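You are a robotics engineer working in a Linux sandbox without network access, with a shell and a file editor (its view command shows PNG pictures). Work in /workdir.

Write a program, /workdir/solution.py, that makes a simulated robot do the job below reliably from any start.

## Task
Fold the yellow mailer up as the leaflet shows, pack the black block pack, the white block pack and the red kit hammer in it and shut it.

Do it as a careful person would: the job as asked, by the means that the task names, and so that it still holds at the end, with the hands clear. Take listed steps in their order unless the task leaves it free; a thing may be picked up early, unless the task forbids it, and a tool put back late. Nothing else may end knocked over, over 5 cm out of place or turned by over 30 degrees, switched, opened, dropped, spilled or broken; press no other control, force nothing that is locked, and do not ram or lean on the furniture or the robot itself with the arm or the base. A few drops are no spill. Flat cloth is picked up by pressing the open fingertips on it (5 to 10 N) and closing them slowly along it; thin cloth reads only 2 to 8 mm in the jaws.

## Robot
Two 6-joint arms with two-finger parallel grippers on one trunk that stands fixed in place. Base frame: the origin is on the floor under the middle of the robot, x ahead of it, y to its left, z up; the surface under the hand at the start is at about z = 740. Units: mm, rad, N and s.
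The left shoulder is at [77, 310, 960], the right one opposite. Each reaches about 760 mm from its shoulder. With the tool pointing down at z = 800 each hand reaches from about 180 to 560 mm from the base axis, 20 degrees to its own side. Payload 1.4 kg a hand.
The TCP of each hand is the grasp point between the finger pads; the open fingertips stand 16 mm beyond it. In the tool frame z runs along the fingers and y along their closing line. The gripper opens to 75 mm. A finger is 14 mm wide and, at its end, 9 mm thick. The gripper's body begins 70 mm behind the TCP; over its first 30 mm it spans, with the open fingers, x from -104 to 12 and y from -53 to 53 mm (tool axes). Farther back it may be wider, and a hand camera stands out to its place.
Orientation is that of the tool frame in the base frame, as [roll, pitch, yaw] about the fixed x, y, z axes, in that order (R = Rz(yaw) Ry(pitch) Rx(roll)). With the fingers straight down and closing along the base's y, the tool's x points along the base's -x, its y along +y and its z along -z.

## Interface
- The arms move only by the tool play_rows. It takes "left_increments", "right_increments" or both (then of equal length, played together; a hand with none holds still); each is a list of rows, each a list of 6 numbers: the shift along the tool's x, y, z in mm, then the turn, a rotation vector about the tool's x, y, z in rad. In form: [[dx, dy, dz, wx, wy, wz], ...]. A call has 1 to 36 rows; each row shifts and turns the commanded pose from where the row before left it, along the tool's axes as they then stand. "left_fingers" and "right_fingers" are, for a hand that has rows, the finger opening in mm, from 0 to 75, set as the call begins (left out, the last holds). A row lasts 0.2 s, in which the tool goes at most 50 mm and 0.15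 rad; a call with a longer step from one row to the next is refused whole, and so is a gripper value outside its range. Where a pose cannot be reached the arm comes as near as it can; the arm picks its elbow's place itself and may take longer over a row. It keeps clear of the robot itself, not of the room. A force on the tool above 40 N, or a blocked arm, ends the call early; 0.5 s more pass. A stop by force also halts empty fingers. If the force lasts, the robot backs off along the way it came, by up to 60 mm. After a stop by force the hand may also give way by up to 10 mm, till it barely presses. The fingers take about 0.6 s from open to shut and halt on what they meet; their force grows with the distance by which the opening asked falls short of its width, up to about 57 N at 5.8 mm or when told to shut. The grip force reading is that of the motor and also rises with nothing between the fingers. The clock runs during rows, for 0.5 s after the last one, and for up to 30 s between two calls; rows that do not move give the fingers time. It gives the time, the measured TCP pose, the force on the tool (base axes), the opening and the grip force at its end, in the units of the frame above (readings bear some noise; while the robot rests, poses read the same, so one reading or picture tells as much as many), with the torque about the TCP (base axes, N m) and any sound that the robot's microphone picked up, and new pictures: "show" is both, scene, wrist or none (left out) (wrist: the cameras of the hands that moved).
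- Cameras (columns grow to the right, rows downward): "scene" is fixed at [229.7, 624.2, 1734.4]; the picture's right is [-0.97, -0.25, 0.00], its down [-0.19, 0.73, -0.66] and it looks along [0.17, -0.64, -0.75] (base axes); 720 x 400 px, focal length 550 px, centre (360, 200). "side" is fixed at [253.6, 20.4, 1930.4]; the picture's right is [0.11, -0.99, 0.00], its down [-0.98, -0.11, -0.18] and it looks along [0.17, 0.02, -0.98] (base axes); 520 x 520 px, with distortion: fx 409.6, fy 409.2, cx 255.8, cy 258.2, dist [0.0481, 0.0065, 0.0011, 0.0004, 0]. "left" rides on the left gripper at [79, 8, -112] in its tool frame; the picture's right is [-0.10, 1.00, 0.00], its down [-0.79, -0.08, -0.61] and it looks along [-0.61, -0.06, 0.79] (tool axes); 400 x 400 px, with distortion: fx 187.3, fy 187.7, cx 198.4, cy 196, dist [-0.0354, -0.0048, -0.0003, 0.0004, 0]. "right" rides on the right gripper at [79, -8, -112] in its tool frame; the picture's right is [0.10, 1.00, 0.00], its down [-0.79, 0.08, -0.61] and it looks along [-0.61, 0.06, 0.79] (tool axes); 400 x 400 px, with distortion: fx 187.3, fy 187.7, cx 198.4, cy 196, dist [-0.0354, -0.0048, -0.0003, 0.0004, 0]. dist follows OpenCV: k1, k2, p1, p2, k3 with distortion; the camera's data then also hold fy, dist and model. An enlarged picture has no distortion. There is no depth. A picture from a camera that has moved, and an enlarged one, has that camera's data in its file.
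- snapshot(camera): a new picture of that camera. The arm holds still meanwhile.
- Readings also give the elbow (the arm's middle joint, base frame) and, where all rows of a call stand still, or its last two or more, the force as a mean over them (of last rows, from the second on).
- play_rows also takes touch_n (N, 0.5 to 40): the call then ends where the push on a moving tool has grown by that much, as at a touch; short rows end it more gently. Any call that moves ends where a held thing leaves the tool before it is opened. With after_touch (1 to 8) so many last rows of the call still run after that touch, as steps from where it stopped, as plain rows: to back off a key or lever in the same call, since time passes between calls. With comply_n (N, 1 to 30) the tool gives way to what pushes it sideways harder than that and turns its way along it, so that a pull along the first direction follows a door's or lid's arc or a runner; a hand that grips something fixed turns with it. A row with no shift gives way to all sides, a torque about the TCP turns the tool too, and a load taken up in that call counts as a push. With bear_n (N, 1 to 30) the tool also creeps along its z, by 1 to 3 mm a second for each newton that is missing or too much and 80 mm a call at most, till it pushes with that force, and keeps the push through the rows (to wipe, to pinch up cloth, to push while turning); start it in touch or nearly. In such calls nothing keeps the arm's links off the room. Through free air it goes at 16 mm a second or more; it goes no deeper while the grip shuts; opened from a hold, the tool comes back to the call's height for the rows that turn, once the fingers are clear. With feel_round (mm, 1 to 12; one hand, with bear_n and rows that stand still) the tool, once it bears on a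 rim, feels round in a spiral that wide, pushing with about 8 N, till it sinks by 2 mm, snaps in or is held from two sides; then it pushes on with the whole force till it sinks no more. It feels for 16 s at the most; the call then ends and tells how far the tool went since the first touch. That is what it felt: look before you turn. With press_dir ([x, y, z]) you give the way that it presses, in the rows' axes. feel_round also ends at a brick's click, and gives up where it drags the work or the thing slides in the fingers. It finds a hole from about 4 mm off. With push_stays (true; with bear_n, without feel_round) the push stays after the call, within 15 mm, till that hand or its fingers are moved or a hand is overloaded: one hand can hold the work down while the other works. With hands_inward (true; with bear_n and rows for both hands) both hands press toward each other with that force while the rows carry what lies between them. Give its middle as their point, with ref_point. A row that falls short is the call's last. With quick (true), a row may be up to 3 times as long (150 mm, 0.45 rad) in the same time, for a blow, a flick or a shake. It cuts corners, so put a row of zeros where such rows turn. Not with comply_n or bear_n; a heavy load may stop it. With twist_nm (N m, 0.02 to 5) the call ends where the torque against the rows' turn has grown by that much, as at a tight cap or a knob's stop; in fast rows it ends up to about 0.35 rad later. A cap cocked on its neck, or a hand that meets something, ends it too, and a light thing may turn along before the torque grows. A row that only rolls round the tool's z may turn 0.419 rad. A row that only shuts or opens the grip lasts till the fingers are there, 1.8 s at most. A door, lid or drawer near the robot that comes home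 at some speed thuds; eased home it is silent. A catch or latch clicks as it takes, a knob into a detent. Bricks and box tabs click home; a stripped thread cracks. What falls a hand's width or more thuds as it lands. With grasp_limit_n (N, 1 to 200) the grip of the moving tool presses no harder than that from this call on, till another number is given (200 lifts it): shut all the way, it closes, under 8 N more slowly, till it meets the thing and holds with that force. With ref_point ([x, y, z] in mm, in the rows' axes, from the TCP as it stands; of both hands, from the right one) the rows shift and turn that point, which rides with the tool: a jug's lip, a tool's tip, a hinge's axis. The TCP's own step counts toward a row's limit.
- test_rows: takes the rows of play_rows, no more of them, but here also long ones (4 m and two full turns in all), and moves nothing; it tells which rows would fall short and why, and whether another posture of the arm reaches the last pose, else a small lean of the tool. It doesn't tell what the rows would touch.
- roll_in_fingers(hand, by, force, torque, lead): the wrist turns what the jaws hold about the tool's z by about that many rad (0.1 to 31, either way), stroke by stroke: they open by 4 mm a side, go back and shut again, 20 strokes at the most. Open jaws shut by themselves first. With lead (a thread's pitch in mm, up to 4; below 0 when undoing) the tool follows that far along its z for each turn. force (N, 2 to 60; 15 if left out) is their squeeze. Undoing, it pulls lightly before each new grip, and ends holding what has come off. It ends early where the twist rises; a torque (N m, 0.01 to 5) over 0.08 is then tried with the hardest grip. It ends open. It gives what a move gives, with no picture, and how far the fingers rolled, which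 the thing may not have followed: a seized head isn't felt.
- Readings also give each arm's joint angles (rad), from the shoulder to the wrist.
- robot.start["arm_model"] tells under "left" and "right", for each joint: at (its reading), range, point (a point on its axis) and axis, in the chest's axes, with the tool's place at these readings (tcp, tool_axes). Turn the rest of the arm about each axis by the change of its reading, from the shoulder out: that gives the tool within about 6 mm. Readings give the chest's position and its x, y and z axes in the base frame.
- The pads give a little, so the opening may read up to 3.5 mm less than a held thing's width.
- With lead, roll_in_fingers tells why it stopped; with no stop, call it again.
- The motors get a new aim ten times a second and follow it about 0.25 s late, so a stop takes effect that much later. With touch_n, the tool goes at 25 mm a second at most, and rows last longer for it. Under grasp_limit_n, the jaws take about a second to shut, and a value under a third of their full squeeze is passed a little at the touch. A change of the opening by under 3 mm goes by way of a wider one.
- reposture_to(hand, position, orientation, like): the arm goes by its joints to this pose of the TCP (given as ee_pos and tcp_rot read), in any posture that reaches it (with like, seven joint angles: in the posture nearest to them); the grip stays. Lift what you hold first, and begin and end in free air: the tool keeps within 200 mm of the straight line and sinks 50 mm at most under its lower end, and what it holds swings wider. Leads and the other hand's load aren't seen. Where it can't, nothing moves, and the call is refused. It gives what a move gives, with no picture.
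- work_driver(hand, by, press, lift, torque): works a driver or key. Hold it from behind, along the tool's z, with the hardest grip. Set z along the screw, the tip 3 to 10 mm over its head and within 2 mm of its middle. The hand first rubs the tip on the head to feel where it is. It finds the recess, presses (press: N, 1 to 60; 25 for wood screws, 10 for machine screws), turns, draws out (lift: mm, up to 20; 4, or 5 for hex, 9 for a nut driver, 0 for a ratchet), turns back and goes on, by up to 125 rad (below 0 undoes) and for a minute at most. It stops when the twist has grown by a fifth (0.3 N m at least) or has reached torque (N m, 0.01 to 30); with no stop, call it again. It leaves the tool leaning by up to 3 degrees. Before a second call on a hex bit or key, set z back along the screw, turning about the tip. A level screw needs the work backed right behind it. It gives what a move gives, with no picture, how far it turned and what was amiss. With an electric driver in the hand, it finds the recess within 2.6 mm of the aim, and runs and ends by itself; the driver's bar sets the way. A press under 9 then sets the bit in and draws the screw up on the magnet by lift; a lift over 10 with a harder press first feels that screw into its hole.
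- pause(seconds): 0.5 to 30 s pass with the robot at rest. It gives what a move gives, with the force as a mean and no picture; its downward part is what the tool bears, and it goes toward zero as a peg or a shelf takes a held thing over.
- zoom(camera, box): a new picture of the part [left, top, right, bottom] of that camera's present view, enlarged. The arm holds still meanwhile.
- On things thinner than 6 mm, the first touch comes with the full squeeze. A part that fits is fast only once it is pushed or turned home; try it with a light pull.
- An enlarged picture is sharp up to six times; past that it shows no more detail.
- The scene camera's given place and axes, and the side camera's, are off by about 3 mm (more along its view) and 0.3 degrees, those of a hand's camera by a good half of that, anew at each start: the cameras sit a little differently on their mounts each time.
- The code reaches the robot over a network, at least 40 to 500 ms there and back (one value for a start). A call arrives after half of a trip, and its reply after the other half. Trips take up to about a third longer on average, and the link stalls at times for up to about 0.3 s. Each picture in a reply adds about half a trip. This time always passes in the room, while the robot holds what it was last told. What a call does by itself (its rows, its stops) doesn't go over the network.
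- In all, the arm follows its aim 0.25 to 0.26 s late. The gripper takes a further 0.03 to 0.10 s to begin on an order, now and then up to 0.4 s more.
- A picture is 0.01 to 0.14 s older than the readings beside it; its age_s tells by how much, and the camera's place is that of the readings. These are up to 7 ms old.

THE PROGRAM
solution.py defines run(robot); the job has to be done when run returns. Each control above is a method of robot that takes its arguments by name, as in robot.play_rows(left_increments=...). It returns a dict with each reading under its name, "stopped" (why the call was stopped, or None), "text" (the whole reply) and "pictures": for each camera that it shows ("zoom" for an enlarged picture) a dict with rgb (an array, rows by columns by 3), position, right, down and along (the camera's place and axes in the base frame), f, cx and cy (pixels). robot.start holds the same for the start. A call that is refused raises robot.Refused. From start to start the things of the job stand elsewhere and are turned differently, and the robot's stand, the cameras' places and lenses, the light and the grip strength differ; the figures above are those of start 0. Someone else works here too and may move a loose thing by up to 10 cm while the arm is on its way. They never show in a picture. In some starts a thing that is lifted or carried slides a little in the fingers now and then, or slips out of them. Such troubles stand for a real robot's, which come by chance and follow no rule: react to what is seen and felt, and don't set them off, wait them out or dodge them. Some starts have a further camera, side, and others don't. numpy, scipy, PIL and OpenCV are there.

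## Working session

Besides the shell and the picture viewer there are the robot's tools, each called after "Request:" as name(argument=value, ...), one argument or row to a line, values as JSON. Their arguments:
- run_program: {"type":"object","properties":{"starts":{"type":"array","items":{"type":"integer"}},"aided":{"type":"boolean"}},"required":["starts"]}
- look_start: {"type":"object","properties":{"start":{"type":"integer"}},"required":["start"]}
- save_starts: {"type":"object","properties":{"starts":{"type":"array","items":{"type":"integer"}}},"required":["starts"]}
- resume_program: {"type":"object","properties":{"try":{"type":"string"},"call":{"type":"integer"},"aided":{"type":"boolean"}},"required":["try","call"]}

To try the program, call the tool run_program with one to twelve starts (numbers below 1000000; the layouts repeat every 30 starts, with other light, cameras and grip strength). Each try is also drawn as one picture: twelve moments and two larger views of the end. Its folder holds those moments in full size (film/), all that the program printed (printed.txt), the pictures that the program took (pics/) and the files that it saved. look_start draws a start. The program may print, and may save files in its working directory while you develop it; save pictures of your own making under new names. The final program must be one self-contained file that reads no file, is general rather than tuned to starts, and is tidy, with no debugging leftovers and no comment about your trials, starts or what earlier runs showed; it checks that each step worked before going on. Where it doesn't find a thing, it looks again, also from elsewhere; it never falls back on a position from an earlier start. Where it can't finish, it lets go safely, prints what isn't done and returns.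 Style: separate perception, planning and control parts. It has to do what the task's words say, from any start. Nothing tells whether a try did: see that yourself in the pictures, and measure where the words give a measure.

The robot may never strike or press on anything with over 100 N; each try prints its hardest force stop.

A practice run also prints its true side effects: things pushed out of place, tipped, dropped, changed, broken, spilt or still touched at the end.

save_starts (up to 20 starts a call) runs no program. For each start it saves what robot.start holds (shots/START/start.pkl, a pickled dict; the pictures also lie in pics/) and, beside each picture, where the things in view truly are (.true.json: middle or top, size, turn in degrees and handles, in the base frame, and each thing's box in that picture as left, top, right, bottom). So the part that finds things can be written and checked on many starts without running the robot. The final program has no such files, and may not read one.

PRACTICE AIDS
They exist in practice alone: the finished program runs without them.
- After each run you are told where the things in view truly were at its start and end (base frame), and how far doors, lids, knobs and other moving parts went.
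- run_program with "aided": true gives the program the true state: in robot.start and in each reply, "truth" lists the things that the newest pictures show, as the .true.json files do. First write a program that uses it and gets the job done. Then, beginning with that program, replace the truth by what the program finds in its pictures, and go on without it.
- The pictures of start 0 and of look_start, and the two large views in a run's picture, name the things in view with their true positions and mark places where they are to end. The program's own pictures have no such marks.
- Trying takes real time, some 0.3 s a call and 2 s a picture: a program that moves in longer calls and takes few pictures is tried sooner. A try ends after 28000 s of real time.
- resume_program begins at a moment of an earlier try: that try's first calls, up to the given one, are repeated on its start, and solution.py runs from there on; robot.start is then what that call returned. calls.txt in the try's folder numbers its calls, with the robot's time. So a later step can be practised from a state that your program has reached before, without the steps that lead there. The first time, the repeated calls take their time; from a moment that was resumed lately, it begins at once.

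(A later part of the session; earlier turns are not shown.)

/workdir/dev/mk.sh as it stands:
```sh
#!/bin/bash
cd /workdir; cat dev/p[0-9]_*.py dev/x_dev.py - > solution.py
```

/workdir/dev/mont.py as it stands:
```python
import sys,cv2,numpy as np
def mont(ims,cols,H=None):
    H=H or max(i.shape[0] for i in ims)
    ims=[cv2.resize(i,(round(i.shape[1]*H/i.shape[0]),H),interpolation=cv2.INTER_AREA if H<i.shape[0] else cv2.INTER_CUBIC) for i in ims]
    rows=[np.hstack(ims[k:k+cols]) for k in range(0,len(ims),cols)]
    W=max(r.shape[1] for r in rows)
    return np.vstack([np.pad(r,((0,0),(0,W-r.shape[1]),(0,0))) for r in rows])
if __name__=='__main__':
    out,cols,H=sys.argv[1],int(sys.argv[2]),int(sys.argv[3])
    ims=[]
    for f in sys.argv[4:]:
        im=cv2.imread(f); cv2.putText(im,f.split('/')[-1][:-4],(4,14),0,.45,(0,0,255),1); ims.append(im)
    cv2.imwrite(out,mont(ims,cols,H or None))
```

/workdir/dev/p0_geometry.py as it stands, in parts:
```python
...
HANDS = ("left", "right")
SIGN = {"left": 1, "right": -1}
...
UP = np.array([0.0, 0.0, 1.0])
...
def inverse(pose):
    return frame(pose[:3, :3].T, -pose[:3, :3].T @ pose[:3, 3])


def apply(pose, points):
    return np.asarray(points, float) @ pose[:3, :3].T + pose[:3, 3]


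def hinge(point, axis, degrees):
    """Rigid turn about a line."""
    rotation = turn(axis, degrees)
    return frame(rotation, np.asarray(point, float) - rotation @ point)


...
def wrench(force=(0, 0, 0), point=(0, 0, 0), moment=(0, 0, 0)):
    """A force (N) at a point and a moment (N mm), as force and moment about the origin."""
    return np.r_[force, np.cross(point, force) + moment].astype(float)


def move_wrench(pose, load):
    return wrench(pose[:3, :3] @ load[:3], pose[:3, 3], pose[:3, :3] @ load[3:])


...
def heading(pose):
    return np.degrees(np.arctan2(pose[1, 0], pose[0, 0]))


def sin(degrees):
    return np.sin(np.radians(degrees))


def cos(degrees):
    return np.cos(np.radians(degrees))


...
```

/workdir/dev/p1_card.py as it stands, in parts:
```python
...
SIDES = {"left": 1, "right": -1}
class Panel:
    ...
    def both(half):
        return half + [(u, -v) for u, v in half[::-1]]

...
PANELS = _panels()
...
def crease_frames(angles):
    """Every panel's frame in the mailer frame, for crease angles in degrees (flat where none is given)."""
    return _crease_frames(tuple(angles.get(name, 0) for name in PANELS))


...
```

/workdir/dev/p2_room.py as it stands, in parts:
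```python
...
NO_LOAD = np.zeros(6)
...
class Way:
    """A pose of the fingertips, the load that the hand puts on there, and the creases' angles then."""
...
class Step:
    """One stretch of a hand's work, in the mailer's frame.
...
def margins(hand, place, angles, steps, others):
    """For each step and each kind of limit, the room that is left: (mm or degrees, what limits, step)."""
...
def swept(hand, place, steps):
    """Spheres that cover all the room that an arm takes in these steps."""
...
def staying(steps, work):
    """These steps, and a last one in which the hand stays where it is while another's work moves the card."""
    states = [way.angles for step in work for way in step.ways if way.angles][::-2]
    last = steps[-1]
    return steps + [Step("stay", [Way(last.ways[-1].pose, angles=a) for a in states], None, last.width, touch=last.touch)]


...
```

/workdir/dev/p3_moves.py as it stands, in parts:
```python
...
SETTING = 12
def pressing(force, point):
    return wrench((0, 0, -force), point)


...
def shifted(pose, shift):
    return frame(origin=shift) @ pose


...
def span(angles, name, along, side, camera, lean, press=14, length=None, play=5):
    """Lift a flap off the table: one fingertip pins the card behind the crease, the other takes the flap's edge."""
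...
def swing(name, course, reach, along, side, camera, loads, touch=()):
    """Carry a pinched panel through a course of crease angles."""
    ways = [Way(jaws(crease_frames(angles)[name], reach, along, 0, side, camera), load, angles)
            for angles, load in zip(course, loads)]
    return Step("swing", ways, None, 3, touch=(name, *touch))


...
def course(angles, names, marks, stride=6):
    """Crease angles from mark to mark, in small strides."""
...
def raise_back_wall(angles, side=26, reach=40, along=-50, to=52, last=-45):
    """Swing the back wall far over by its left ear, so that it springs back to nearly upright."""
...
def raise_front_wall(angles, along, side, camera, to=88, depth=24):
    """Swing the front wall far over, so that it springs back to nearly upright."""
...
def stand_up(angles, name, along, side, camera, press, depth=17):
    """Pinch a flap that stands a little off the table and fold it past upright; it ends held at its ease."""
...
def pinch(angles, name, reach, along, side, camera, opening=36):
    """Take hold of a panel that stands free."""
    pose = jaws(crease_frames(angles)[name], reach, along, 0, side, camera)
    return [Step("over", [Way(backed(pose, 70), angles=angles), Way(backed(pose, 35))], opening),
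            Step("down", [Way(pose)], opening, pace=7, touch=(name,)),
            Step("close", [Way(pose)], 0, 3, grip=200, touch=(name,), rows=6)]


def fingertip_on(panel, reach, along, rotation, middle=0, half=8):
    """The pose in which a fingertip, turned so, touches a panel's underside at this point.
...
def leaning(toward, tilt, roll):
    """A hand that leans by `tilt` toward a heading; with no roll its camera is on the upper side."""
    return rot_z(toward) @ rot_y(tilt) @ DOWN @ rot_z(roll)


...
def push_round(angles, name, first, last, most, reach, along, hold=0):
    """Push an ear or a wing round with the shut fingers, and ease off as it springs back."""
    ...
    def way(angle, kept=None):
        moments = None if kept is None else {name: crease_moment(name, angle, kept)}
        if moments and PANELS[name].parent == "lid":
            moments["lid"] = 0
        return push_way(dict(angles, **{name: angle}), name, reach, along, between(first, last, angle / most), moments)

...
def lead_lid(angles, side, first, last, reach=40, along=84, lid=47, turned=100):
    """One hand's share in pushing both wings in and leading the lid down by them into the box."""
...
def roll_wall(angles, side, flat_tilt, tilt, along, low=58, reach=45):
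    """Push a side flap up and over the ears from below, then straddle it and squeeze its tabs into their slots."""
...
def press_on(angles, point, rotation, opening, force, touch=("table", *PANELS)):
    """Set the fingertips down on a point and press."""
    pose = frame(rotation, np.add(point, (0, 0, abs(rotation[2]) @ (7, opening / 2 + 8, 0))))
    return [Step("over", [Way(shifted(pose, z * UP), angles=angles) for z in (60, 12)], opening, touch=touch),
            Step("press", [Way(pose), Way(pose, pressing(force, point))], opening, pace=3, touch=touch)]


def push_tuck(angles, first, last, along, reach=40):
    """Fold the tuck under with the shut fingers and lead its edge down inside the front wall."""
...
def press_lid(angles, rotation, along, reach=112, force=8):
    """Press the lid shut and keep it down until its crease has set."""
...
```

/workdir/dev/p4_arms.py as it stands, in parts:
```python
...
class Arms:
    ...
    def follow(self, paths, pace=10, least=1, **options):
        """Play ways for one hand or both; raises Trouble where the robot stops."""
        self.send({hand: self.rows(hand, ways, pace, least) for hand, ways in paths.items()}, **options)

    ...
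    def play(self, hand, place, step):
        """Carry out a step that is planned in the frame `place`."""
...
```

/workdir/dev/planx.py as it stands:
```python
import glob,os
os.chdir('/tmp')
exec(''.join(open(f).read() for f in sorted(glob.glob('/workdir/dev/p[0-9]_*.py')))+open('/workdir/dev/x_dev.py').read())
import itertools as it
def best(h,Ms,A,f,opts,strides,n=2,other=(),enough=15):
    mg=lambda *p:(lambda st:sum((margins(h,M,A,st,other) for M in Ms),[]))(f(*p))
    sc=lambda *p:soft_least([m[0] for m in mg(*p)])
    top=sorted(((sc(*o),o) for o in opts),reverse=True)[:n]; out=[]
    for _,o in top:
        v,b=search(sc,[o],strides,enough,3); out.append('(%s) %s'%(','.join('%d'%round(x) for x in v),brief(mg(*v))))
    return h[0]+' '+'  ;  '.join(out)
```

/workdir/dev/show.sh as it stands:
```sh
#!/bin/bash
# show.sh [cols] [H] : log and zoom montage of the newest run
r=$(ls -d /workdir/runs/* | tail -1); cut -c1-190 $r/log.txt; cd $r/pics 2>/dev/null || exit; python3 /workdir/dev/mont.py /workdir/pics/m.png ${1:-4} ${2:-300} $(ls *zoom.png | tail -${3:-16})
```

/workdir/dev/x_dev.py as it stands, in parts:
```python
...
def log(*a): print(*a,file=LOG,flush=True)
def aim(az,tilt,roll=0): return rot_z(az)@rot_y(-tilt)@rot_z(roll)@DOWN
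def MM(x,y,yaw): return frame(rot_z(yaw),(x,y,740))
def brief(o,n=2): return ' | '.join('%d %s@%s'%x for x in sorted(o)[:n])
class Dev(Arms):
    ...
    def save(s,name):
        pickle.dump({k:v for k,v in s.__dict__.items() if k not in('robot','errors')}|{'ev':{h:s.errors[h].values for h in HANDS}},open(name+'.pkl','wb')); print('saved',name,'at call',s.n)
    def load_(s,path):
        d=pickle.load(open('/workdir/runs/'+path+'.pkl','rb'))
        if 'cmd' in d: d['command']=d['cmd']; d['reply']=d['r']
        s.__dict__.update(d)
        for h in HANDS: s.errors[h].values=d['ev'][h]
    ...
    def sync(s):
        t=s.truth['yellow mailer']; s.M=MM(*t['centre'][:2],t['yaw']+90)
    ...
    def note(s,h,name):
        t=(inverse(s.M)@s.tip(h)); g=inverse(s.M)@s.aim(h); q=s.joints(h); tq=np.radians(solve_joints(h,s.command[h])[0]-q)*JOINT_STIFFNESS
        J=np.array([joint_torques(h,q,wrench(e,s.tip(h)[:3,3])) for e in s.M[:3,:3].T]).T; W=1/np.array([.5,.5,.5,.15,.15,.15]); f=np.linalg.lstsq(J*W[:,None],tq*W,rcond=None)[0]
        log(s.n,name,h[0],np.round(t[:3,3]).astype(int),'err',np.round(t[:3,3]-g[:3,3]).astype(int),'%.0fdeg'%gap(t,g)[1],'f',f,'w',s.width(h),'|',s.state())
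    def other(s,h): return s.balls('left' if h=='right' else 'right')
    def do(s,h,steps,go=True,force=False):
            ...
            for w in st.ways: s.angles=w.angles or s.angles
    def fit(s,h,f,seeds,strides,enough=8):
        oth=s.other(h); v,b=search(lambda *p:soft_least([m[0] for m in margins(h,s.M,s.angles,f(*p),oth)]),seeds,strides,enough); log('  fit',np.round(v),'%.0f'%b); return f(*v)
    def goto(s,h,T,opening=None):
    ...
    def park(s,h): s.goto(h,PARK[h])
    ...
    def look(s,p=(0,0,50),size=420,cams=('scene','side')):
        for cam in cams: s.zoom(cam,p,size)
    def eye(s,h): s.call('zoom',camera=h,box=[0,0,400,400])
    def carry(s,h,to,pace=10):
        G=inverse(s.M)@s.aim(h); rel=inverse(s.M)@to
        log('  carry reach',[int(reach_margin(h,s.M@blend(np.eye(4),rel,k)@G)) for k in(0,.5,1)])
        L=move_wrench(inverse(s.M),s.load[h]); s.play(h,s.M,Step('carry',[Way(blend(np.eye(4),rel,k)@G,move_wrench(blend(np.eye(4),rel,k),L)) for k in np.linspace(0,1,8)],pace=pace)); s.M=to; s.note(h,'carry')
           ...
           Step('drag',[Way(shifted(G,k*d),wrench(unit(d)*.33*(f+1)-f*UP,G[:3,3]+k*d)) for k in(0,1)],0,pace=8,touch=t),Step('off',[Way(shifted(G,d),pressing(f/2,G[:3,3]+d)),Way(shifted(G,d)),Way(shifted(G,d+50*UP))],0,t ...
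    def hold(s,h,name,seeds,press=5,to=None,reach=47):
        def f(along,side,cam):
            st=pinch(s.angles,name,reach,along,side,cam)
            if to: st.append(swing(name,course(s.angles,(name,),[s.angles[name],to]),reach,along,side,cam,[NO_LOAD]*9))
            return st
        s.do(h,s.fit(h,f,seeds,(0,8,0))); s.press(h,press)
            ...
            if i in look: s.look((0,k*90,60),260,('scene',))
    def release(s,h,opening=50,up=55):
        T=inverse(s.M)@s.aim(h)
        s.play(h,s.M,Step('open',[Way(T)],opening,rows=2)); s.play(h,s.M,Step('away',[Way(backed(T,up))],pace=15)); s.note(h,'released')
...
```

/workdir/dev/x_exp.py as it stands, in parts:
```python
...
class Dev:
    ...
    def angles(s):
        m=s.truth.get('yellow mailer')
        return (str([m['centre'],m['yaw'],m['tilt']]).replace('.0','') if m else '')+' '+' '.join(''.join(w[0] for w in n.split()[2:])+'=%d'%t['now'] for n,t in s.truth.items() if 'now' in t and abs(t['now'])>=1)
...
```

```bash
cd /workdir; cat >> dev/p3_moves.py <<'E'


def steady_lid(angles, rotation, along, reach=18, force=14):
    """Press the box onto the table through the lid, close to its hinge."""
    panel = crease_frames(angles)["lid"]
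    pose = fingertip_on(panel, reach, along, rotation)
    load = wrench(force * np.array([-sin(15), 0, -cos(15)]), apply(panel, (reach, along, 0)))
    return [Step("over", [Way(shifted(pose, -d * panel[:3, 2]), angles=angles) for d in (50, 10)], 0, touch=("lid",)),
            Step("press", [Way(pose), Way(pose, load)], 0, pace=3, touch=("lid",))]
E
python3 - <<'E'
s=open('/workdir/dev/x_dev.py').read()
a=s.index('    def hold('); b=s.index('    def release(')
s=s[:a]+'''    def hold(s,h,work=(),press=5,to=90,reach=47):
        k=SIGN[h]; o='left' if h=='right' else 'right'
        def f(along,side,cam):
            st=pinch(s.angles,'front',reach,along,side,cam)
            return st+[swing('front',course(s.angles,('front',),[s.angles['front'],to+.01]),reach,along,side,cam,[NO_LOAD]*9)]
        s.do(h,s.fit(h,f,[(-58*k,32*k,-k)],(0,6,0),6)); s.press(h,press)
    def press(s,h,f):
        T=inverse(s.M)@s.aim(h); s.play(h,s.M,Step('press',[Way(T,pressing(f,T[:3,3]))])); s.note(h,'pressed')
    def real(s):
        for n in PANELS:
            for k,t in s.truth.items():
                if 'now' in t and k.endswith('mailer '+{'front':'front wall','back':'back wall','tuck':'lid tuck'}.get(n,n.replace('outer','outer wall').replace('top','wall top').replace('inner','inner wall').replace('wing','lid wing'))): s.angles[n]=t['now']
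        s.sync()
    def ear(s,h,e):
        k=SIGN[h]; f=lambda a0,t0,r0,a1,t1,r1:push_round(s.angles,f'{h} {e} ear',(k*a0,t0,k*r0),(k*a1,t1,k*r1),132,48,24,SETTING)
        s.do(h,s.fit(h,f,[(100,30,180,90,45,180),(100,5,0,74,30,0),(104,42,90,134,56,90),(116,34,30,174,18,80),(72,46,75,144,56,110)],(16,8,20,16,8,20),6)); s.real()
    def wing(s,h):
        k=SIGN[h]; f=lambda a0,t0,r0,a1,t1,r1:push_round(s.angles,f'{h} wing',(k*a0,t0,k*r0),(k*a1,t1,k*r1),100,46,75)
        s.do(h,s.fit(h,f,[(90,50,90,130,50,90),(106,19,100,130,25,90)],(16,8,20,16,8,20),6)); s.real()
    def flap(s,h,look=()):
        o='left' if h=='right' else 'right'; k=SIGN[h]
        st=s.fit(h,lambda a,b,c:roll_wall(s.angles,h,a,b,c),[(5,24,-8)],(8,4,0),3)
        G=inverse(s.M)@s.aim(o); up=hinge((0,-k*108,0),(k,0,0),10)
        s.play(o,s.M,Step('tip',[Way(G),Way(up@G)],pace=6)); s.note(o,'tipped')
        s.do(h,st[:2])
        s.play(o,s.M,Step('tip',[Way(G),Way(G,pressing(6,G[:3,3]))],pace=6)); s.note(o,'down')
        for i,x in enumerate(st[2:]):
            s.do(h,[x],go=False,force=True)
            if i in look: s.eye(h)
        s.real()
    def unpress(s,h):
        T=inverse(s.M)@s.aim(h); s.play(h,s.M,Step('off',[Way(T),Way(shifted(T,12*UP)),Way(shifted(T,60*UP))]))
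'''+s[b:]
s=s.replace("def fit(s,h,f,seeds,strides,enough=8):\n        oth=s.other(h);","def fit(s,h,f,seeds,strides,enough=8,oth=None):\n        oth=s.other(h) if oth is None else oth;")
open('/workdir/dev/x_dev.py','w').write(s)
E
dev/mk.sh <<'E'
def run(robot):
    d=Dev(robot); d.load_('040_start0/carried'); d.sync(); e='left back ear'
    d.do('left',raise_front_wall(d.angles,-50,35,-1)); d.release('left'); d.real(); d.park('left')
    d.do('right',span(d.angles,e,-35,-15,1,62)); d.real()
    d.do('right',stand_up(d.angles,e,-28,-15,1,0.5,20)); d.release('right'); d.real()
    w=raise_back_wall(d.angles)
    d.do('right',d.fit('right',lambda a,t:staying(press_on(d.angles,(0,-215,2.8),leaning(a,t,0),50,9),w),[(-138,20)],(16,8),6,swept('left',d.M,w))[:-1]); d.real()
    d.do('left',raise_back_wall(d.angles)); d.release('left'); d.real(); d.unpress('right'); d.park('right'); d.note('right','parked')
    d.hold('left',press=1); d.sync(); d.carry('left',MM(400,-240,-10),5); d.press('left',5); d.real()
    for e in('back','front'): d.ear('right',e)
    d.press('left',0); d.release('left'); d.park('left'); d.real()
    d.hold('right'); d.real()
    for e in('back','front'): d.ear('left',e)
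    log(d.angles); d.save('ears')
    d.flap('left',(2,4,6,8)); d.park('left'); d.look(); d.save('left_flap')
E
```

```text
(no output)
```

Request:
resume_program(
  try="040_start0",
  call=48,
  aided=true,
)

```text
start 0: the program ran to its end; ended at 448 s after 106 calls; force stops 0; side effects: kitbox front is still touched; picture: runs/049_start0/film.png
truly, at the start (base frame, mm): yellow mailer middle [382.0, -214.0, 741.0], turned -98.0 degrees; black block pack middle [414.0, 159.0, 756.0], turned -121.0 degrees; yellow mailer inside top [386.0, -214.0, 743.0], turned -98.0 degrees; white block pack middle [490.0, 122.0, 756.0], turned -118.0 degrees; red kit hammer middle [605.0, 65.0, 756.0], turned -26.0 degrees; black two-by-six brick middle [374.0, 441.0, 746.0], turned -91.0 degrees; black two-by-six brick middle [324.0, 438.0, 746.0], turned 92.0 degrees; yellow two-by-two brick middle [423.0, 453.0, 746.0], turned 95.0 degrees; white base plate middle [380.0, 579.0, 742.0], turned -88.0 degrees; black two-by-four brick middle [426.0, 395.0, 746.0], turned 86.0 degrees; yellow mailer front wall middle [282.0, -200.0, 741.0], turned to 0.0 degrees (shut 90.0, open 0.0); black two-by-four brick middle [374.0, 364.0, 746.0], turned 88.0 degrees; black two-by-four brick middle [324.0, 362.0, 746.0], turned -90.0 degrees; yellow mailer left front ear middle [302.0, -66.0, 741.0], turned to -0.0 degrees (shut 90.0, open 0.0); yellow mailer left outer wall middle [403.0, -71.0, 741.0], turned to 0.0 degrees (shut 90.0, open 0.0); black two-by-four brick middle [420.0, 329.0, 746.0], turned -88.0 degrees
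truly, at the end (base frame, mm): yellow mailer middle [402.0, -241.0, 741.0], turned -100.0 degrees; black block pack middle [414.0, 159.0, 756.0], turned -121.0 degrees; yellow mailer inside top [406.0, -242.0, 743.0], turned -100.0 degrees; white block pack middle [489.0, 115.0, 756.0], turned -116.0 degrees; red kit hammer middle [605.0, 66.0, 756.0], turned -26.0 degrees; yellow mailer right front ear middle [347.0, -341.0, 776.0], turned to 83.0 degrees (shut 90.0, open 0.0); yellow mailer front wall middle [336.0, -229.0, 777.0], turned to 90.0 degrees (shut 90.0, open 0.0); yellow mailer right outer wall middle [377.0, -383.0, 742.0], turned to 0.3 degrees (shut 90.0, open 0.0); yellow mailer right back ear middle [434.0, -358.0, 784.0], turned to 81.1 degrees (shut 90.0, open 0.0); yellow mailer right wall top middle [370.0, -421.0, 742.0], turned to -0.1 degrees (shut 90.0, open 0.0); yellow mailer back wall middle [481.0, -255.0, 775.0], turned to 67.7 degrees (shut 90.0, open 0.0); yellow mailer left front ear middle [385.0, -130.0, 776.0], turned to 87.2 degrees (shut 90.0, open 0.0); yellow mailer right inner wall middle [363.0, -459.0, 742.0], turned to 0.1 degrees (shut 90.0, open 0.0); yellow mailer right lid wing middle [496.0, -383.0, 868.0], turned to 0.8 degrees (shut 90.0, open 0.0); yellow mailer lid middle [518.0, -261.0, 868.0], turned to 0.4 degrees (shut 90.0, open 0.0); yellow mailer left outer wall middle [425.0, -112.0, 769.0], turned to 50.4 degrees (shut 90.0, open 0.0)
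truly, parts that move: yellow mailer front wall turns from 90 (shut) to 0 (open) degrees: 0 at the start, 0 to 147.6 on the way, 90 at the end; yellow mailer left front ear turns from 90 (shut) to 0 (open) degrees: -0 at the start, -27.4 to 142.8 on the way, 87.2 at the end; yellow mailer left outer wall turns from 90 (shut) to 0 (open) degrees: 0 at the start, -0.7 to 90.5 on the way, 50.4 at the end; yellow mailer right front ear turns from 90 (shut) to 0 (open) degrees: 0 at the start, -27.4 to 139.8 on the way, 83 at the end; yellow mailer right wall top turns from 90 (shut) to 0 (open) degrees: -0 at the start, -0.2 to 3.2 on the way, -0.1 at the end; yellow mailer right inner wall turns from 90 (shut) to 0 (open) degrees: -0 at the start, -0 to 4.8 on the way, 0.1 at the end; yellow mailer right outer wall turns from 90 (shut) to 0 (open) degrees: 0 at the start, -10.8 to 8.9 on the way, 0.3 at the end; yellow mailer left wall top turns from 90 (shut) to 0 (open) degrees: -0 at the start, -0 to 33.7 on the way, 22.3 at the end
saved ears at call 133
saved left_flap at call 154
```

```bash
cd /workdir; dev/show.sh 3 330 | tail -n +13 | cut -c1-150
```

```text
72 squeeze r [ 96 125  44] err [1 3 4] 1deg f [ 0.4 -0.7 -2.3] w 1.7 | [427, -250, 742, 25, 0] lbe=67
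73 swing r [ 96 130  41] err [1 3 4] 1deg f [ 0.5 -1.  -2.2] w 1.7 | [427, -251, 742, 25, 0] lbe=60
75 released r [ 78 152  79] err [-3 -1 -4] 1deg f [-0.1  0.5  1.5] w 49.7 | [427, -251, 742, 25, 0] lbe=47
  fit [-138   20] 7
  plan 1 reach@squeeze | 2 reach@swing
81 down l [117 135  34] err [0 2 3] 0deg f [-0.3 -0.5 -0.7] w 25.9 | [427, -251, 742, 25, 0] 
82 close l [118 131  37] err [ 1 -3  6] 2deg f [-0.4  0.9 -0.8] w 1.8 | [427, -251, 742, 25, 0] 
83 squeeze l [118 130  36] err [ 2 -1  3] 2deg f [-0.5  0.5 -0.5] w 1.8 | [427, -251, 742, 25, 0] 
86 swing l [ 45 142  53] err [6 8 1] 3deg f [ -1.5  -2.3 -10.5] w 1.6 | [433, -253, 742, 23, 0] lbe=-40 rbe=-15
87 swing l [ 72 151  48] err [ 2  5 -4] 2deg f [-0.6 -3.  -2.5] w 1.6 | [433, -254, 747, 23, 3] riw=4 rwt=3 lbe=-4 row=-10 low=2 rbe=-1
89 released l [ 77 194  75] err [ 1 -1 -1] 0deg f [-0.2  1.4  1.1] w 49.9 | [433, -253, 741, 23, 0] 
91 parked r [-189 -188  241] err [ 3 -1  1] 0deg f [-0.4 -0.1 -0.3] w 49.6 | [433, -252, 741, 23, 0] bw=82
  fit [-58  32  -1] 9
94 down l [-69  58  51] err [-1  0  2] 0deg f [ 0.1 -0.5 -0.7] w 35.7 | [433, -252, 741, 23, 0] 
95 close l [-69  57  52] err [ 0 -1  3] 0deg f [ 0.1 -0.5 -0.9] w 2.3 | [436, -251, 742, 23, 0] 
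96 swing l [-66  57  53] err [ 1 -1  4] 1deg f [-0.1 -0.5 -0.9] w 2.3 | [436, -252, 742, 23, 0] bw=81
97 pressed l [-66  57  52] err [ 0 -1  3] 0deg f [-0.1 -0.4 -1.8] w 2.3 | [436, -252, 742, 23, 0] 
  carry reach [29, 50, 53]
98 carry l [-72  55  49] err [-3 -3  1] 1deg f [ 0.3  0.5 -0.9] w 2.3 | [398, -242, 742, -9, 0] fw=90 bw=76
99 pressed l [-73  57  47] err [-4 -2 -1] 0deg f [ 0.1  0.5 -4.6] w 2.3 | [397, -241, 742, -10, 0] 
  fit [ 96.  38.  70. 150.  56.  90.] 4
103 push r [ 38 -80  39] err [ 5 -1  5] 1deg f [ 1.5  2.2 -1.4] w 0.0 | [397, -241, 742, -10, 0] rbe=137 bw=78
104 back r [  29 -122   38] err [1 2 2] 0deg f [-0.6 -0.8  0.1] w 0.0 | [397, -241, 742, -10, 0] rbe=84 bw=77
  fit [104.  27.  15.  90.  38.   0.] 6
109 push r [-34 -79  27] err [-11   3   1] 2deg f [ 0.2  2.2 -0.8] w 0.0 | [398, -240, 741, -9, 0] rfe=139 rbe=81
110 back r [ -22 -122   26] err [-1  1  0] 1deg f [-0.  -0.5  0.2] w 0.0 | [398, -240, 742, -9, 0] rfe=83
112 pressed l [-69  59  49] err [-2 -1  1] 0deg f [ 0.2  0.1 -0.2] w 2.3 | [398, -240, 742, -9, 0] 
114 released l [-66  90  90] err [ 1  1 -5] 1deg f [-0.4  0.6  1.5] w 49.3 | [398, -240, 741, -9, 0] fw=88
  fit [ 58 -32   1] 9
118 down r [-66 -57  51] err [2 1 3] 1deg f [ 0.2  0.5 -2.4] w 36.0 | [398, -240, 741, -9, 0] 
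119 close r [-68 -57  50] err [0 1 1] 0deg f [ 0.2  0.3 -1.4] w 2.4 | [400, -240, 742, -9, 0] 
120 swing r [-68 -58  49] err [-1  0  1] 0deg f [ 0.3  0.3 -1.1] w 2.4 | [400, -240, 742, -9, 0] fw=90
121 pressed r [-67 -59  49] err [ 0 -1  1] 0deg f [ 0.1  0.5 -5.9] w 2.4 | [400, -240, 741, -9, 0] 
  fit [ 96.  69. 110. 150.  56.  90.] 5
125 push l [35 78 40] err [ 2 -1  6] 1deg f [ 3.1 -3.6 -2.2] w 0.0 | [400, -240, 741, -10, 0] lbe=124 bw=60
126 back l [ 28 124  39] err [0 0 3] 1deg f [ 0.6 -0.9 -0.9] w 0.0 | [400, -240, 741, -10, 0] lbe=75
  fit [100.  46. 220.  90.  45. 180.] 6
131 push l [-33  75  30] err [-9 -7  5] 2deg f [-0.3 -1.5 -1.2] w 0.0 | [401, -241, 741, -10, 0] lfe=142 bw=66
132 back l [-24 122  23] err [-3 -1 -3] 1deg f [0.1 0.6 0.8] w 0.0 | [401, -241, 741, -10, 0] lfe=86
{'front': 90.0, 'back': 66.9, 'lid': 0.6, 'left front ear': 84.6, 'left back ear': 73.6, 'left wing': 1.2, 'left outer': 0.3, 'left top': -0.0, 'left 
  fit [ 5. 25. -8.] 2
134 tipped r [-69 -68  57] err [-1  0  0] 1deg f [ 0.2  0.6 -0.6] w 2.0 | [400, -242, 758, -9, 9] lfe=84 row=8
137 under l [ -6 227  20] err [2 2 4] 1deg f [-0.  -1.3 -1.2] w 0.0 | [400, -242, 758, -9, 9] 
138 down r [-69 -57  49] err [-1  2  1] 0deg f [ 0.1 -0.2 -6.6] w 2.0 | [400, -237, 743, -10, 1] liw=5 lwt=6 low=13
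139 lift l [ -9 144 115] err [-1  2  0] 0deg f [ 0.4 -1.9 -0.5] w 0.0 | [400, -237, 742, -9, 0] low=71 lfe=88 lbe=81
140 spread l [ -8 115 111] err [ 0 -5 11] 2deg f [ 1.1 -2.1 -3. ] w 58.4 | [400, -238, 742, -10, 0] liw=12 lwt=13 low=90 lbe=91
141 roll l [-8 85 83] err [ 0 -6  9] 2deg f [ 0.6 -0.9 -3.9] w 58.4 | [400, -238, 742, -9, 0] liw=40 lwt=33 lbe=95
143 roll l [-7 84 78] err [ 1 -5 20] 2deg f [ 1.8 -1.8 -8.1] w 52.0 | [400, -238, 741, -9, 0] liw=56 lwt=28
144 roll l [-6 89 75] err [ 2 -2 29] 2deg f [  2.5  -2.3 -10.7] w 41.2 | [400, -238, 741, -9, 0] lwt=23 liw=69 lfe=90 lbe=93
146 roll l [-5 94 75] err [ 3 -1 39] 3deg f [  3.2  -2.4 -12.9] w 29.1 | [400, -239, 741, -10, 0] lwt=9 liw=91 lfe=93 lbe=91
  plan 3 left outer@squeeze | 15 reach@squeeze
147 squeeze l [  1 100  80] err [ 9 -5 52] 4deg f [  4.1  -3.1 -12.8] w 0.1 | [402, -241, 741, -10, 0] lwt=25 liw=65 lfe=90 lbe=93
149 let go l [ 4 94 82] err [ 12 -11  53] 5deg f [  3.7  -2.5 -12.5] w 35.9 | [402, -241, 741, -10, 0] liw=66 lwt=28 low=82 lbe=86
  TRANSIT 4
```

View /workdir/pics/m.png

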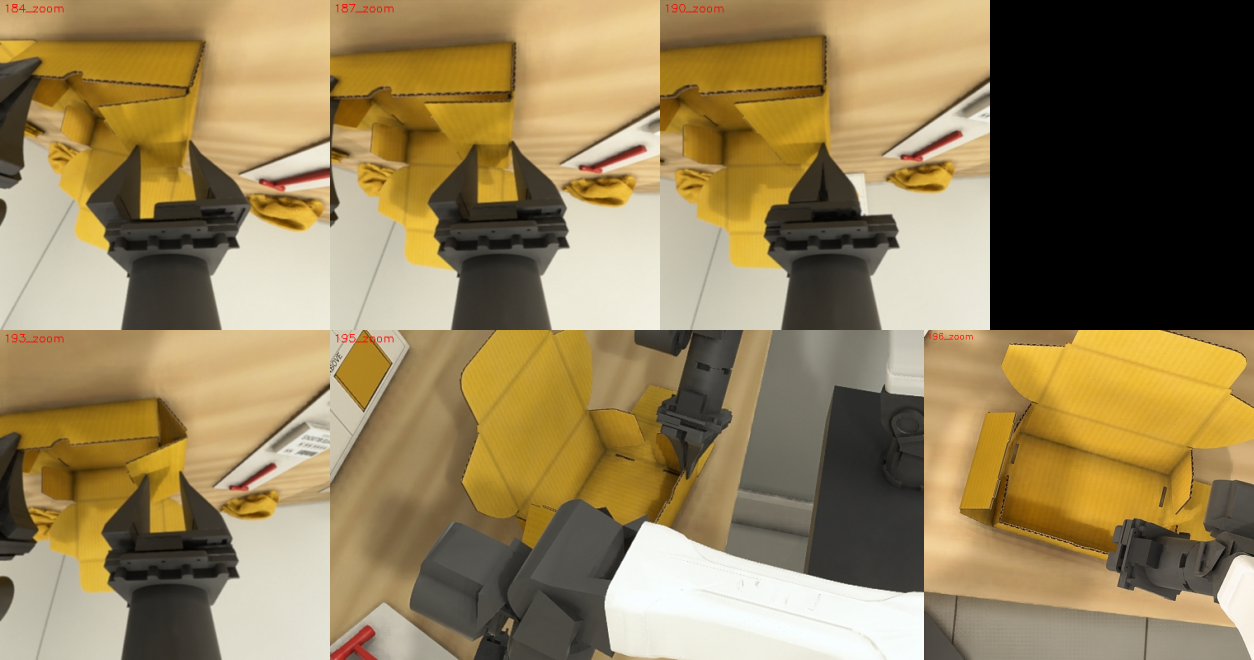

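```bash
cd /workdir
python3 - <<'E'
s=open('/workdir/dev/p3_moves.py').read()
s=s.replace('''        if moments and PANELS[name].parent == "lid":
            moments["lid"] = 0
''','''        if moments:
            moments[PANELS[name].parent] = 25
''')
s+='''

def hold_back_ear(angles, side, slant, camera, turned, reach=36, height=38, press=9):
    """Pinch a folded back ear and bring the back wall upright by it, until the ear's foot bears on the floor."""
    name, s = f"{side} back ear", SIDES[side]
    grip = reach, -s * height, s * (90 - slant), camera
    states = course(angles, ("back", name), [(angles["back"], angles[name]), (92, turned)])
    foot = apply(crease_frames(states[-1])[name], (45, 0, 0))
    loads = [pressing(0, foot)] * len(states) + [pressing(press, foot)]
    return pinch(angles, name, *grip, opening=30) + [swing(name, states + states[-1:], *grip, loads)]
'''
open('/workdir/dev/p3_moves.py','w').write(s)
E
cat > /tmp/t.py <<'E'
exec(open('/workdir/dev/planx.py').read())
E={f'{a} {b} ear':82 for a in SIDES for b in('front','back')}; A={'front':87,'back':76}|E
st=push_round(A|{'left back ear':-5},'left back ear',(104,42,90),(134,56,90),132,48,24,12); print([w.load[:3] for w in st[1].ways[2::3]])
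for M in (MM(400,-240,-10),MM(400,-240,-20),MM(400,-240,0)):
    B=A|{'back':92}; w=roll_wall(B,'left',5,25,-8); print(round(heading(M)),brief(margins('left',M,B,w,())))
    print('  hold',best('right',[M],A,lambda sl,c,t:staying(hold_back_ear(A,'right',sl,c,np.clip(t,70,90)),w),[(s,c,78) for s in(25,40) for c in(1,-1)],(8,0,8),other=swept('left',M,w),enough=9))
E
time python3 /tmp/t.py
```

```text
[array([-0.5,  0. , -0.1]), array([-0.8, -0.4, -0. ]), array([-0.7, -1. , -0. ]), array([-0.4, -1.6, -0.2]), array([ 0.1, -2.1, -0.7]), array([ 0.8, -2.3, -1.6])]
-10 2 left front ear@squeeze | 4 lid@roll
  hold r (44,-1,82) 5 right front ear@stay | 5 right front ear@swing  ;  (45,-1,82) 4 right front ear@stay | 4 right front ear@swing
-20 2 left front ear@squeeze | 2 tuck@let go
  hold r (44,-1,82) 5 right front ear@stay | 5 right front ear@swing  ;  (45,-1,82) 4 right front ear@stay | 4 right front ear@swing
0 2 left front ear@squeeze | 4 lid@roll
  hold r (44,-1,82) 5 right front ear@stay | 5 right front ear@swing  ;  (45,-1,82) 4 right front ear@stay | 4 right front ear@swing
real	0m7.690s
user	0m6.450s
sys	0m1.319s
```

```bash
cd /workdir; python3 - <<'E'
s=open('/workdir/dev/x_dev.py').read()
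s=s.replace("    def flap(s,h,look=()):","""    def hold_ear(s,h): s.do(h,hold_back_ear(s.angles,h,42,SIGN[h],80))
    def flap(s,h,look=()):""")
s=s.replace("G=inverse(s.M)@s.aim(o); up=","G=inverse(s.M)@s.aim(o); L=move_wrench(inverse(s.M),s.load[o]); up=").replace("[Way(G),Way(G,pressing(6,G[:3,3]))],pace=6)); s.note(o,'down')","[Way(G),Way(G,L)],pace=6)); s.note(o,'down')")
open('/workdir/dev/x_dev.py','w').write(s)
E
dev/mk.sh <<'E'
def run(robot):
    d=Dev(robot); d.load_('049_start0/ears'); d.last={}; d.real(); d.press('right',0); d.release('right'); d.real()
    d.hold_ear('right'); d.real(); d.save('ear_held')
    d.flap('left',(2,4,6,8)); d.park('left'); d.look(); d.save('left_flap')
E
```

```text
(no output)
```

Request:
resume_program(
  try="049_start0",
  call=133,
  aided=true,
)

```text
start 0: the program ran to its end; ended at 462 s after 29 calls; force stops 0; side effects: kitbox right back ear is still touched; picture: runs/050_start0/film.png
truly, at the start (base frame, mm): yellow mailer middle [382.0, -214.0, 741.0], turned -98.0 degrees; black block pack middle [414.0, 159.0, 756.0], turned -121.0 degrees; yellow mailer inside top [386.0, -214.0, 743.0], turned -98.0 degrees; white block pack middle [490.0, 122.0, 756.0], turned -118.0 degrees; red kit hammer middle [605.0, 65.0, 756.0], turned -26.0 degrees; black two-by-six brick middle [374.0, 441.0, 746.0], turned -91.0 degrees; black two-by-six brick middle [324.0, 438.0, 746.0], turned 92.0 degrees; yellow two-by-two brick middle [423.0, 453.0, 746.0], turned 95.0 degrees; white base plate middle [380.0, 579.0, 742.0], turned -88.0 degrees; black two-by-four brick middle [426.0, 395.0, 746.0], turned 86.0 degrees; yellow mailer front wall middle [282.0, -200.0, 741.0], turned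 to 0.0 degrees (shut 90.0, open 0.0); black two-by-four brick middle [374.0, 364.0, 746.0], turned 88.0 degrees; black two-by-four brick middle [324.0, 362.0, 746.0], turned -90.0 degrees; yellow mailer left front ear middle [302.0, -66.0, 741.0], turned to -0.0 degrees (shut 90.0, open 0.0); yellow mailer left outer wall middle [403.0, -71.0, 741.0], turned to 0.0 degrees (shut 90.0, open 0.0); black two-by-four brick middle [420.0, 329.0, 746.0], turned -88.0 degrees
truly, at the end (base frame, mm): yellow mailer middle [414.0, -236.0, 743.0], turned -102.0 degrees; black block pack middle [414.0, 159.0, 756.0], turned -121.0 degrees; yellow mailer inside top [418.0, -237.0, 744.0], turned -102.0 degrees; white block pack middle [485.0, 101.0, 756.0], turned -117.0 degrees; red kit hammer middle [605.0, 67.0, 756.0], turned -26.0 degrees; yellow mailer right back ear middle [426.0, -353.0, 775.0], turned to 76.3 degrees (shut 90.0, open 0.0); yellow mailer right front ear middle [354.0, -334.0, 777.0], turned to 83.9 degrees (shut 90.0, open 0.0); yellow mailer right outer wall middle [384.0, -376.0, 742.0], turned to 0.8 degrees (shut 90.0, open 0.0); yellow mailer right wall top middle [376.0, -414.0, 742.0], turned to -0.1 degrees (shut 90.0, open 0.0); yellow mailer right lid wing middle [450.0, -372.0, 878.0], turned to 0.2 degrees (shut 90.0, open 0.0); yellow mailer right inner wall middle [367.0, -452.0, 742.0], turned to 0.2 degrees (shut 90.0, open 0.0); yellow mailer back wall middle [478.0, -250.0, 778.0], turned to 91.2 degrees (shut 90.0, open 0.0); yellow mailer front wall middle [348.0, -222.0, 778.0], turned to 87.3 degrees (shut 90.0, open 0.0); yellow mailer lid middle [476.0, -251.0, 879.0], turned to -0.3 degrees (shut 90.0, open 0.0); yellow mailer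 tuck flap middle [475.0, -251.0, 975.0], turned to 0.0 degrees (shut 90.0, open 0.0); yellow mailer left back ear middle [474.0, -133.0, 777.0], turned to 72.6 degrees (shut 90.0, open 0.0)
truly, parts that move: yellow mailer front wall turns from 90 (shut) to 0 (open) degrees: 0 at the start, 0 to 148 on the way, 87.3 at the end; yellow mailer left front ear turns from 90 (shut) to 0 (open) degrees: -0 at the start, -27.8 to 143.3 on the way, 85.4 at the end; yellow mailer left outer wall turns from 90 (shut) to 0 (open) degrees: 0 at the start, -2.2 to 4.8 on the way, -0.5 at the end; yellow mailer right front ear turns from 90 (shut) to 0 (open) degrees: 0 at the start, -27.8 to 141.4 on the way, 83.9 at the end; yellow mailer right wall top turns from 90 (shut) to 0 (open) degrees: -0 at the start, -0.3 to 3 on the way, -0.1 at the end; yellow mailer right inner wall turns from 90 (shut) to 0 (open) degrees: -0 at the start, -0 to 4.4 on the way, 0.2 at the end; yellow mailer right outer wall turns from 90 (shut) to 0 (open) degrees: 0 at the start, -9.9 to 10.3 on the way, 0.8 at the end; yellow mailer left wall top turns from 90 (shut) to 0 (open) degrees: -0 at the start, -1 to 33.2 on the way, 33.1 at the end
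saved ear_held at call 141
saved left_flap at call 162
```

```bash
cd /workdir; dev/show.sh 3 330 | cut -c1-170
```

```text
134 pressed r [-68 -59  51] err [1 0 3] 0deg f [ 0.3  0.7 -2.6] w 2.2 | [401, -242, 742, -9, 0] rfe=84 fw=89 lfe=85 lbe=72 rbe=81 bw=67
136 released r [-71 -85  96] err [-2  2  1] 1deg f [ 0.3 -0.3 -0.6] w 50.5 | [401, -242, 741, -9, 0] 
  plan 0 right wing@down | 1 right wing@swing
139 down r [  48 -111   53] err [0 0 3] 0deg f [ 0.6  0.  -1.8] w 30.6 | [401, -242, 742, -9, 0] 
140 close r [  49 -111   53] err [1 0 3] 1deg f [ 0.5 -0.  -1.7] w 1.7 | [405, -237, 742, -12, 0] rbe=79
141 swing r [  32 -111   42] err [3 1 3] 1deg f [  1.8   0.2 -11.4] w 1.7 | [412, -237, 742, -12, 0] rbe=77 bw=92
  fit [ 5. 28. -8.] 2
142 tipped r [  31 -124   45] err [5 0 9] 1deg f [ 5.5  1.9 -8. ] w 1.7 | [411, -239, 762, -12, 10] row=10
145 under l [ -6 227  21] err [2 2 5] 1deg f [ 0.  -1.1 -1.2] w 0.0 | [412, -239, 762, -12, 10] low=-2 bw=90
146 down r [  30 -117   42] err [4 1 4] 2deg f [  0.7   0.1 -10.4] w 1.7 | [414, -237, 745, -12, 2] liw=7 row=2 lwt=8 low=4
147 lift l [-11 136 115] err [-3 -6  0] 2deg f [-0.1  0.5  0.8] w 0.0 | [413, -236, 744, -11, 1] 
148 spread l [-12 114 104] err [-4 -6  5] 2deg f [ 0.7 -0.9 -1.3] w 58.5 | [413, -236, 744, -11, 1] 
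149 roll l [-17  92  65] err [-9  1 -9] 1deg f [ 0.2 -0.3 -0.7] w 58.5 | [413, -236, 744, -11, 1] lwt=33
151 roll l [-18  95  43] err [-10   6 -14] 3deg f [ 0.  -0.2 -0.5] w 52.0 | [413, -236, 743, -11, 1] 
152 roll l [-18  98  33] err [-10   7 -13] 3deg f [ 0.1 -0.1 -0.9] w 41.4 | [413, -236, 743, -11, 1] 
154 roll l [-19 102  24] err [-11   7 -13] 2deg f [ 0.3  0.  -0.9] w 26.2 | [413, -236, 743, -12, 1] lbe=77
  plan 2 left front ear@squeeze | 22 reach@squeeze
155 squeeze l [-15 105  23] err [-7  1 -6] 1deg f [0.6 0.1 0.8] w 1.9 | [414, -236, 742, -12, 0] lfe=89 lbe=88 fw=87
157 let go l [-14 106  23] err [-6  1 -6] 1deg f [0.5 0.1 0.8] w 36.4 | [414, -236, 742, -12, 1] lfe=85 lbe=72
```

View /workdir/pics/m.png

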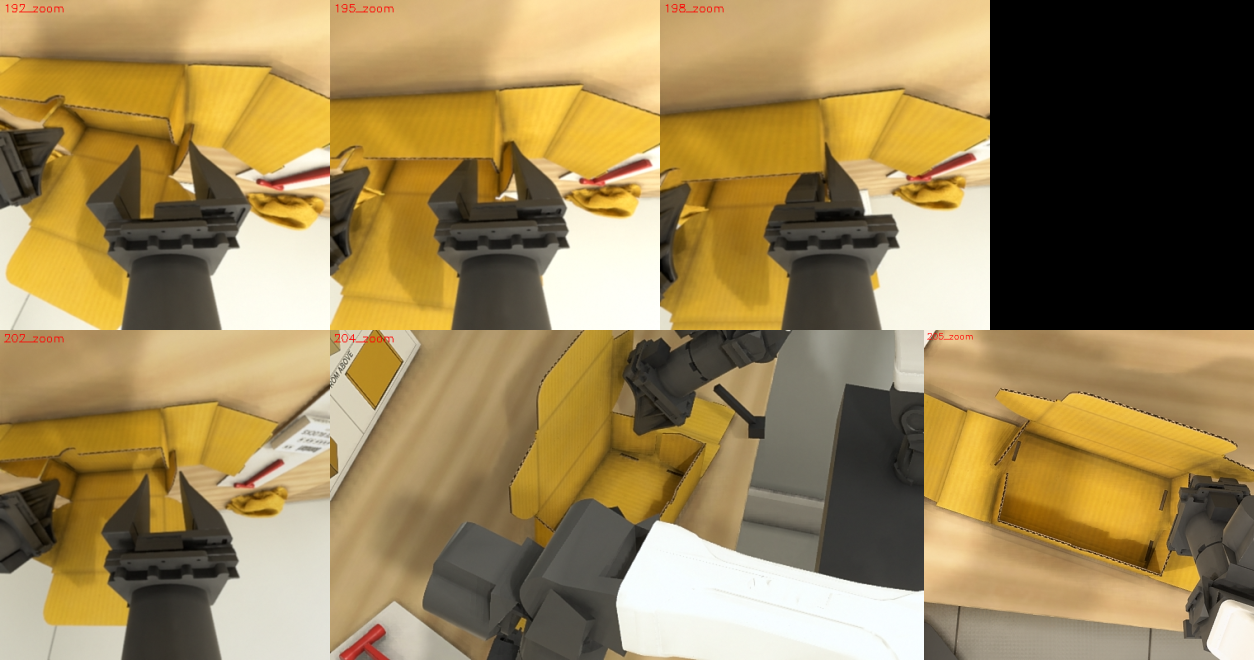

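```bash
cd /workdir
python3 - <<'E'
s=open('/workdir/dev/x_dev.py').read()
s=s.replace("132,48,24,SETTING","138,48,24,SETTING").replace("(k,0,0),10)","(k,0,0),11)")
s=s.replace("    def unpress(",'''    def both(s,steps):
        for h in HANDS: s.goto(h,s.M@steps[h][0].ways[0].pose,0)
        for pair in zip(*(steps[h] for h in HANDS)):
            s.follow({h:[Way(s.M@w.pose,move_wrench(s.M,w.load)) for w in st.ways] for h,st in zip(HANDS,pair)},pair[0].pace)
            for h in HANDS: s.note(h,pair[0].name)
            for w in pair[0].ways: s.angles=w.angles or s.angles
    def lead(s):
        s.both({h:s.fit(h,lambda a,t,r,a1,t1,r1:lead_lid(s.angles,h,(k*a,t,k*r),(k*a1,t1,k*r1)),[(115,35,90,115,35,90)],(16,8,20,16,8,20),6,()) for h,k in SIGN.items()}); s.real()
    def tuck(s):
        f=lambda a,t,r,a1,t1,r1:push_tuck(s.angles,(a,t,r),(a1,t1,r1),0)
        w=s.fit('left',f,[(124,19,-90,172,21,-90),(108,23,150,148,53,90),(132,23,90,148,41,100)],(16,8,20,16,8,20),3,())
        s.do('right',s.fit('right',lambda a,t,r:staying(steady_lid(s.angles,leaning(a,t,r),0),w),[(-90,t,r) for t in(10,30) for r in(0,180)],(16,8,20),6,swept('left',s.M,w))[:-1]); s.note('right','steady'); s.real()
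        w=s.fit('left',f,[(124,19,-90,172,21,-90),(108,23,150,148,53,90),(132,23,90,148,41,100)],(16,8,20,16,8,20),3)
        s.do('left',w[:2]); s.look(size=300); s.do('left',w[2:3],go=False); s.look(size=300); s.do('left',w[3:],go=False); s.real(); s.unpress('right'); s.park('right'); s.real()
        s.do('left',s.fit('left',lambda a,t,r:press_lid(s.angles,leaning(a,t,r),0),[(130,25,90),(130,25,-90)],(16,8,20),6)); s.note('left','end')
    def unpress(''')
s=s.replace("'tuck':'lid tuck'","'tuck':'tuck flap'")
open('/workdir/dev/x_dev.py','w').write(s)
s=open('/workdir/dev/p3_moves.py').read()
s=s.replace("low=58","low=50")
open('/workdir/dev/p3_moves.py','w').write(s)
E
dev/mk.sh <<'E'
def run(robot):
    d=Dev(robot); d.load_('049_start0/ears'); d.last={}; d.real(); d.ear('left','back'); d.park('left'); d.press('right',0); d.release('right'); d.real()
    d.hold_ear('right'); d.real(); d.save('ear_held')
    d.flap('left',(4,8)); d.press('right',0); d.release('right',30,70); d.park('right'); d.real(); log(d.angles); d.look(); d.save('left_flap')
    if d.angles['left outer']<85: return
    d.hold('left',press=1); d.sync(); d.carry('left',MM(400,-130,-12),5); d.press('left',6); d.real()
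    d.flap('right',(4,8)); log(d.angles); d.look(); d.save('right_flap')
    if d.angles['right outer']<85: return
    d.wing('right'); d.park('right'); d.press('left',0); d.release('left'); d.park('left'); d.real(); d.hold('right'); d.real(); d.wing('left'); d.press('right',0); d.release('right'); d.real(); d.save('wings')
    d.lead(); d.park('left'); d.park('right'); d.look(); d.save('led')
    d.tuck(); d.park('left'); d.look()
E
```

```text
(no output)
```

Request:
resume_program(
  try="049_start0",
  call=133,
  aided=true,
)

```text
start 0: the program ran to its end; ended at 492 s after 37 calls; force stops 0; side effects: none; picture: runs/051_start0/film.png
truly, at the start (base frame, mm): yellow mailer middle [382.0, -214.0, 741.0], turned -98.0 degrees; black block pack middle [414.0, 159.0, 756.0], turned -121.0 degrees; yellow mailer inside top [386.0, -214.0, 743.0], turned -98.0 degrees; white block pack middle [490.0, 122.0, 756.0], turned -118.0 degrees; red kit hammer middle [605.0, 65.0, 756.0], turned -26.0 degrees; black two-by-six brick middle [374.0, 441.0, 746.0], turned -91.0 degrees; black two-by-six brick middle [324.0, 438.0, 746.0], turned 92.0 degrees; yellow two-by-two brick middle [423.0, 453.0, 746.0], turned 95.0 degrees; white base plate middle [380.0, 579.0, 742.0], turned -88.0 degrees; black two-by-four brick middle [426.0, 395.0, 746.0], turned 86.0 degrees; yellow mailer front wall middle [282.0, -200.0, 741.0], turned to 0.0 degrees (shut 90.0, open 0.0); black two-by-four brick middle [374.0, 364.0, 746.0], turned 88.0 degrees; black two-by-four brick middle [324.0, 362.0, 746.0], turned -90.0 degrees; yellow mailer left front ear middle [302.0, -66.0, 741.0], turned to -0.0 degrees (shut 90.0, open 0.0); yellow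 mailer left outer wall middle [403.0, -71.0, 741.0], turned to 0.0 degrees (shut 90.0, open 0.0); black two-by-four brick middle [420.0, 329.0, 746.0], turned -88.0 degrees
truly, at the end (base frame, mm): yellow mailer middle [409.0, -238.0, 741.0], turned -102.0 degrees; black block pack middle [414.0, 159.0, 756.0], turned -121.0 degrees; yellow mailer inside top [413.0, -239.0, 743.0], turned -102.0 degrees; white block pack middle [490.0, 122.0, 756.0], turned -117.0 degrees; red kit hammer middle [605.0, 67.0, 756.0], turned -26.0 degrees; yellow mailer left front ear middle [394.0, -125.0, 777.0], turned to 85.4 degrees (shut 90.0, open 0.0); yellow mailer left back ear middle [472.0, -139.0, 779.0], turned to 81.1 degrees (shut 90.0, open 0.0); yellow mailer left outer wall middle [439.0, -97.0, 742.0], turned to 0.2 degrees (shut 90.0, open 0.0); yellow mailer front wall middle [342.0, -224.0, 777.0], turned to 86.9 degrees (shut 90.0, open 0.0); yellow mailer left lid wing middle [516.0, -134.0, 877.0], turned to 0.4 degrees (shut 90.0, open 0.0); yellow mailer left wall top middle [447.0, -59.0, 744.0], turned to 34.2 degrees (shut 90.0, open 0.0); yellow mailer left inner wall middle [453.0, -28.0, 765.0], turned to -0.4 degrees (shut 90.0, open 0.0); yellow mailer lid middle [491.0, -255.0, 876.0], turned to -0.4 degrees (shut 90.0, open 0.0); yellow mailer back wall middle [478.0, -252.0, 777.0], turned to 83.2 degrees (shut 90.0, open 0.0); yellow mailer tuck flap middle [502.0, -257.0, 972.0], turned to 0.0 degrees (shut 90.0, open 0.0); yellow mailer right lid wing middle [465.0, -376.0, 877.0], turned to 0.9 degrees (shut 90.0, open 0.0)
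truly, parts that move: yellow mailer front wall turns from 90 (shut) to 0 (open) degrees: 0 at the start, 0 to 89.8 on the way, 86.9 at the end; yellow mailer left front ear turns from 90 (shut) to 0 (open) degrees: -0 at the start, -0 to 90.1 on the way, 85.4 at the end; yellow mailer left outer wall turns from 90 (shut) to 0 (open) degrees: 0 at the start, -1.3 to 6.5 on the way, 0.2 at the end; yellow mailer right front ear turns from 90 (shut) to 0 (open) degrees: 84.1 at the start, 83.9 to 84.1 on the way, 83.9 at the end; yellow mailer left wall top turns from 90 (shut) to 0 (open) degrees: -0 at the start, -0 to 34.4 on the way, 34.2 at the end; yellow mailer left inner wall turns from 90 (shut) to 0 (open) degrees: -0 at the start, -0.4 to 9.2 on the way, -0.4 at the end; yellow mailer right outer wall turns from 90 (shut) to 0 (open) degrees: 0 at the start, 0 to 11.4 on the way, 0.6 at the end; yellow mailer left back ear turns from 90 (shut) to 0 (open) degrees: 72.4 at the start, 72.4 to 136.1 on the way, 81.1 at the end
saved ear_held at call 148
saved left_flap at call 170
```

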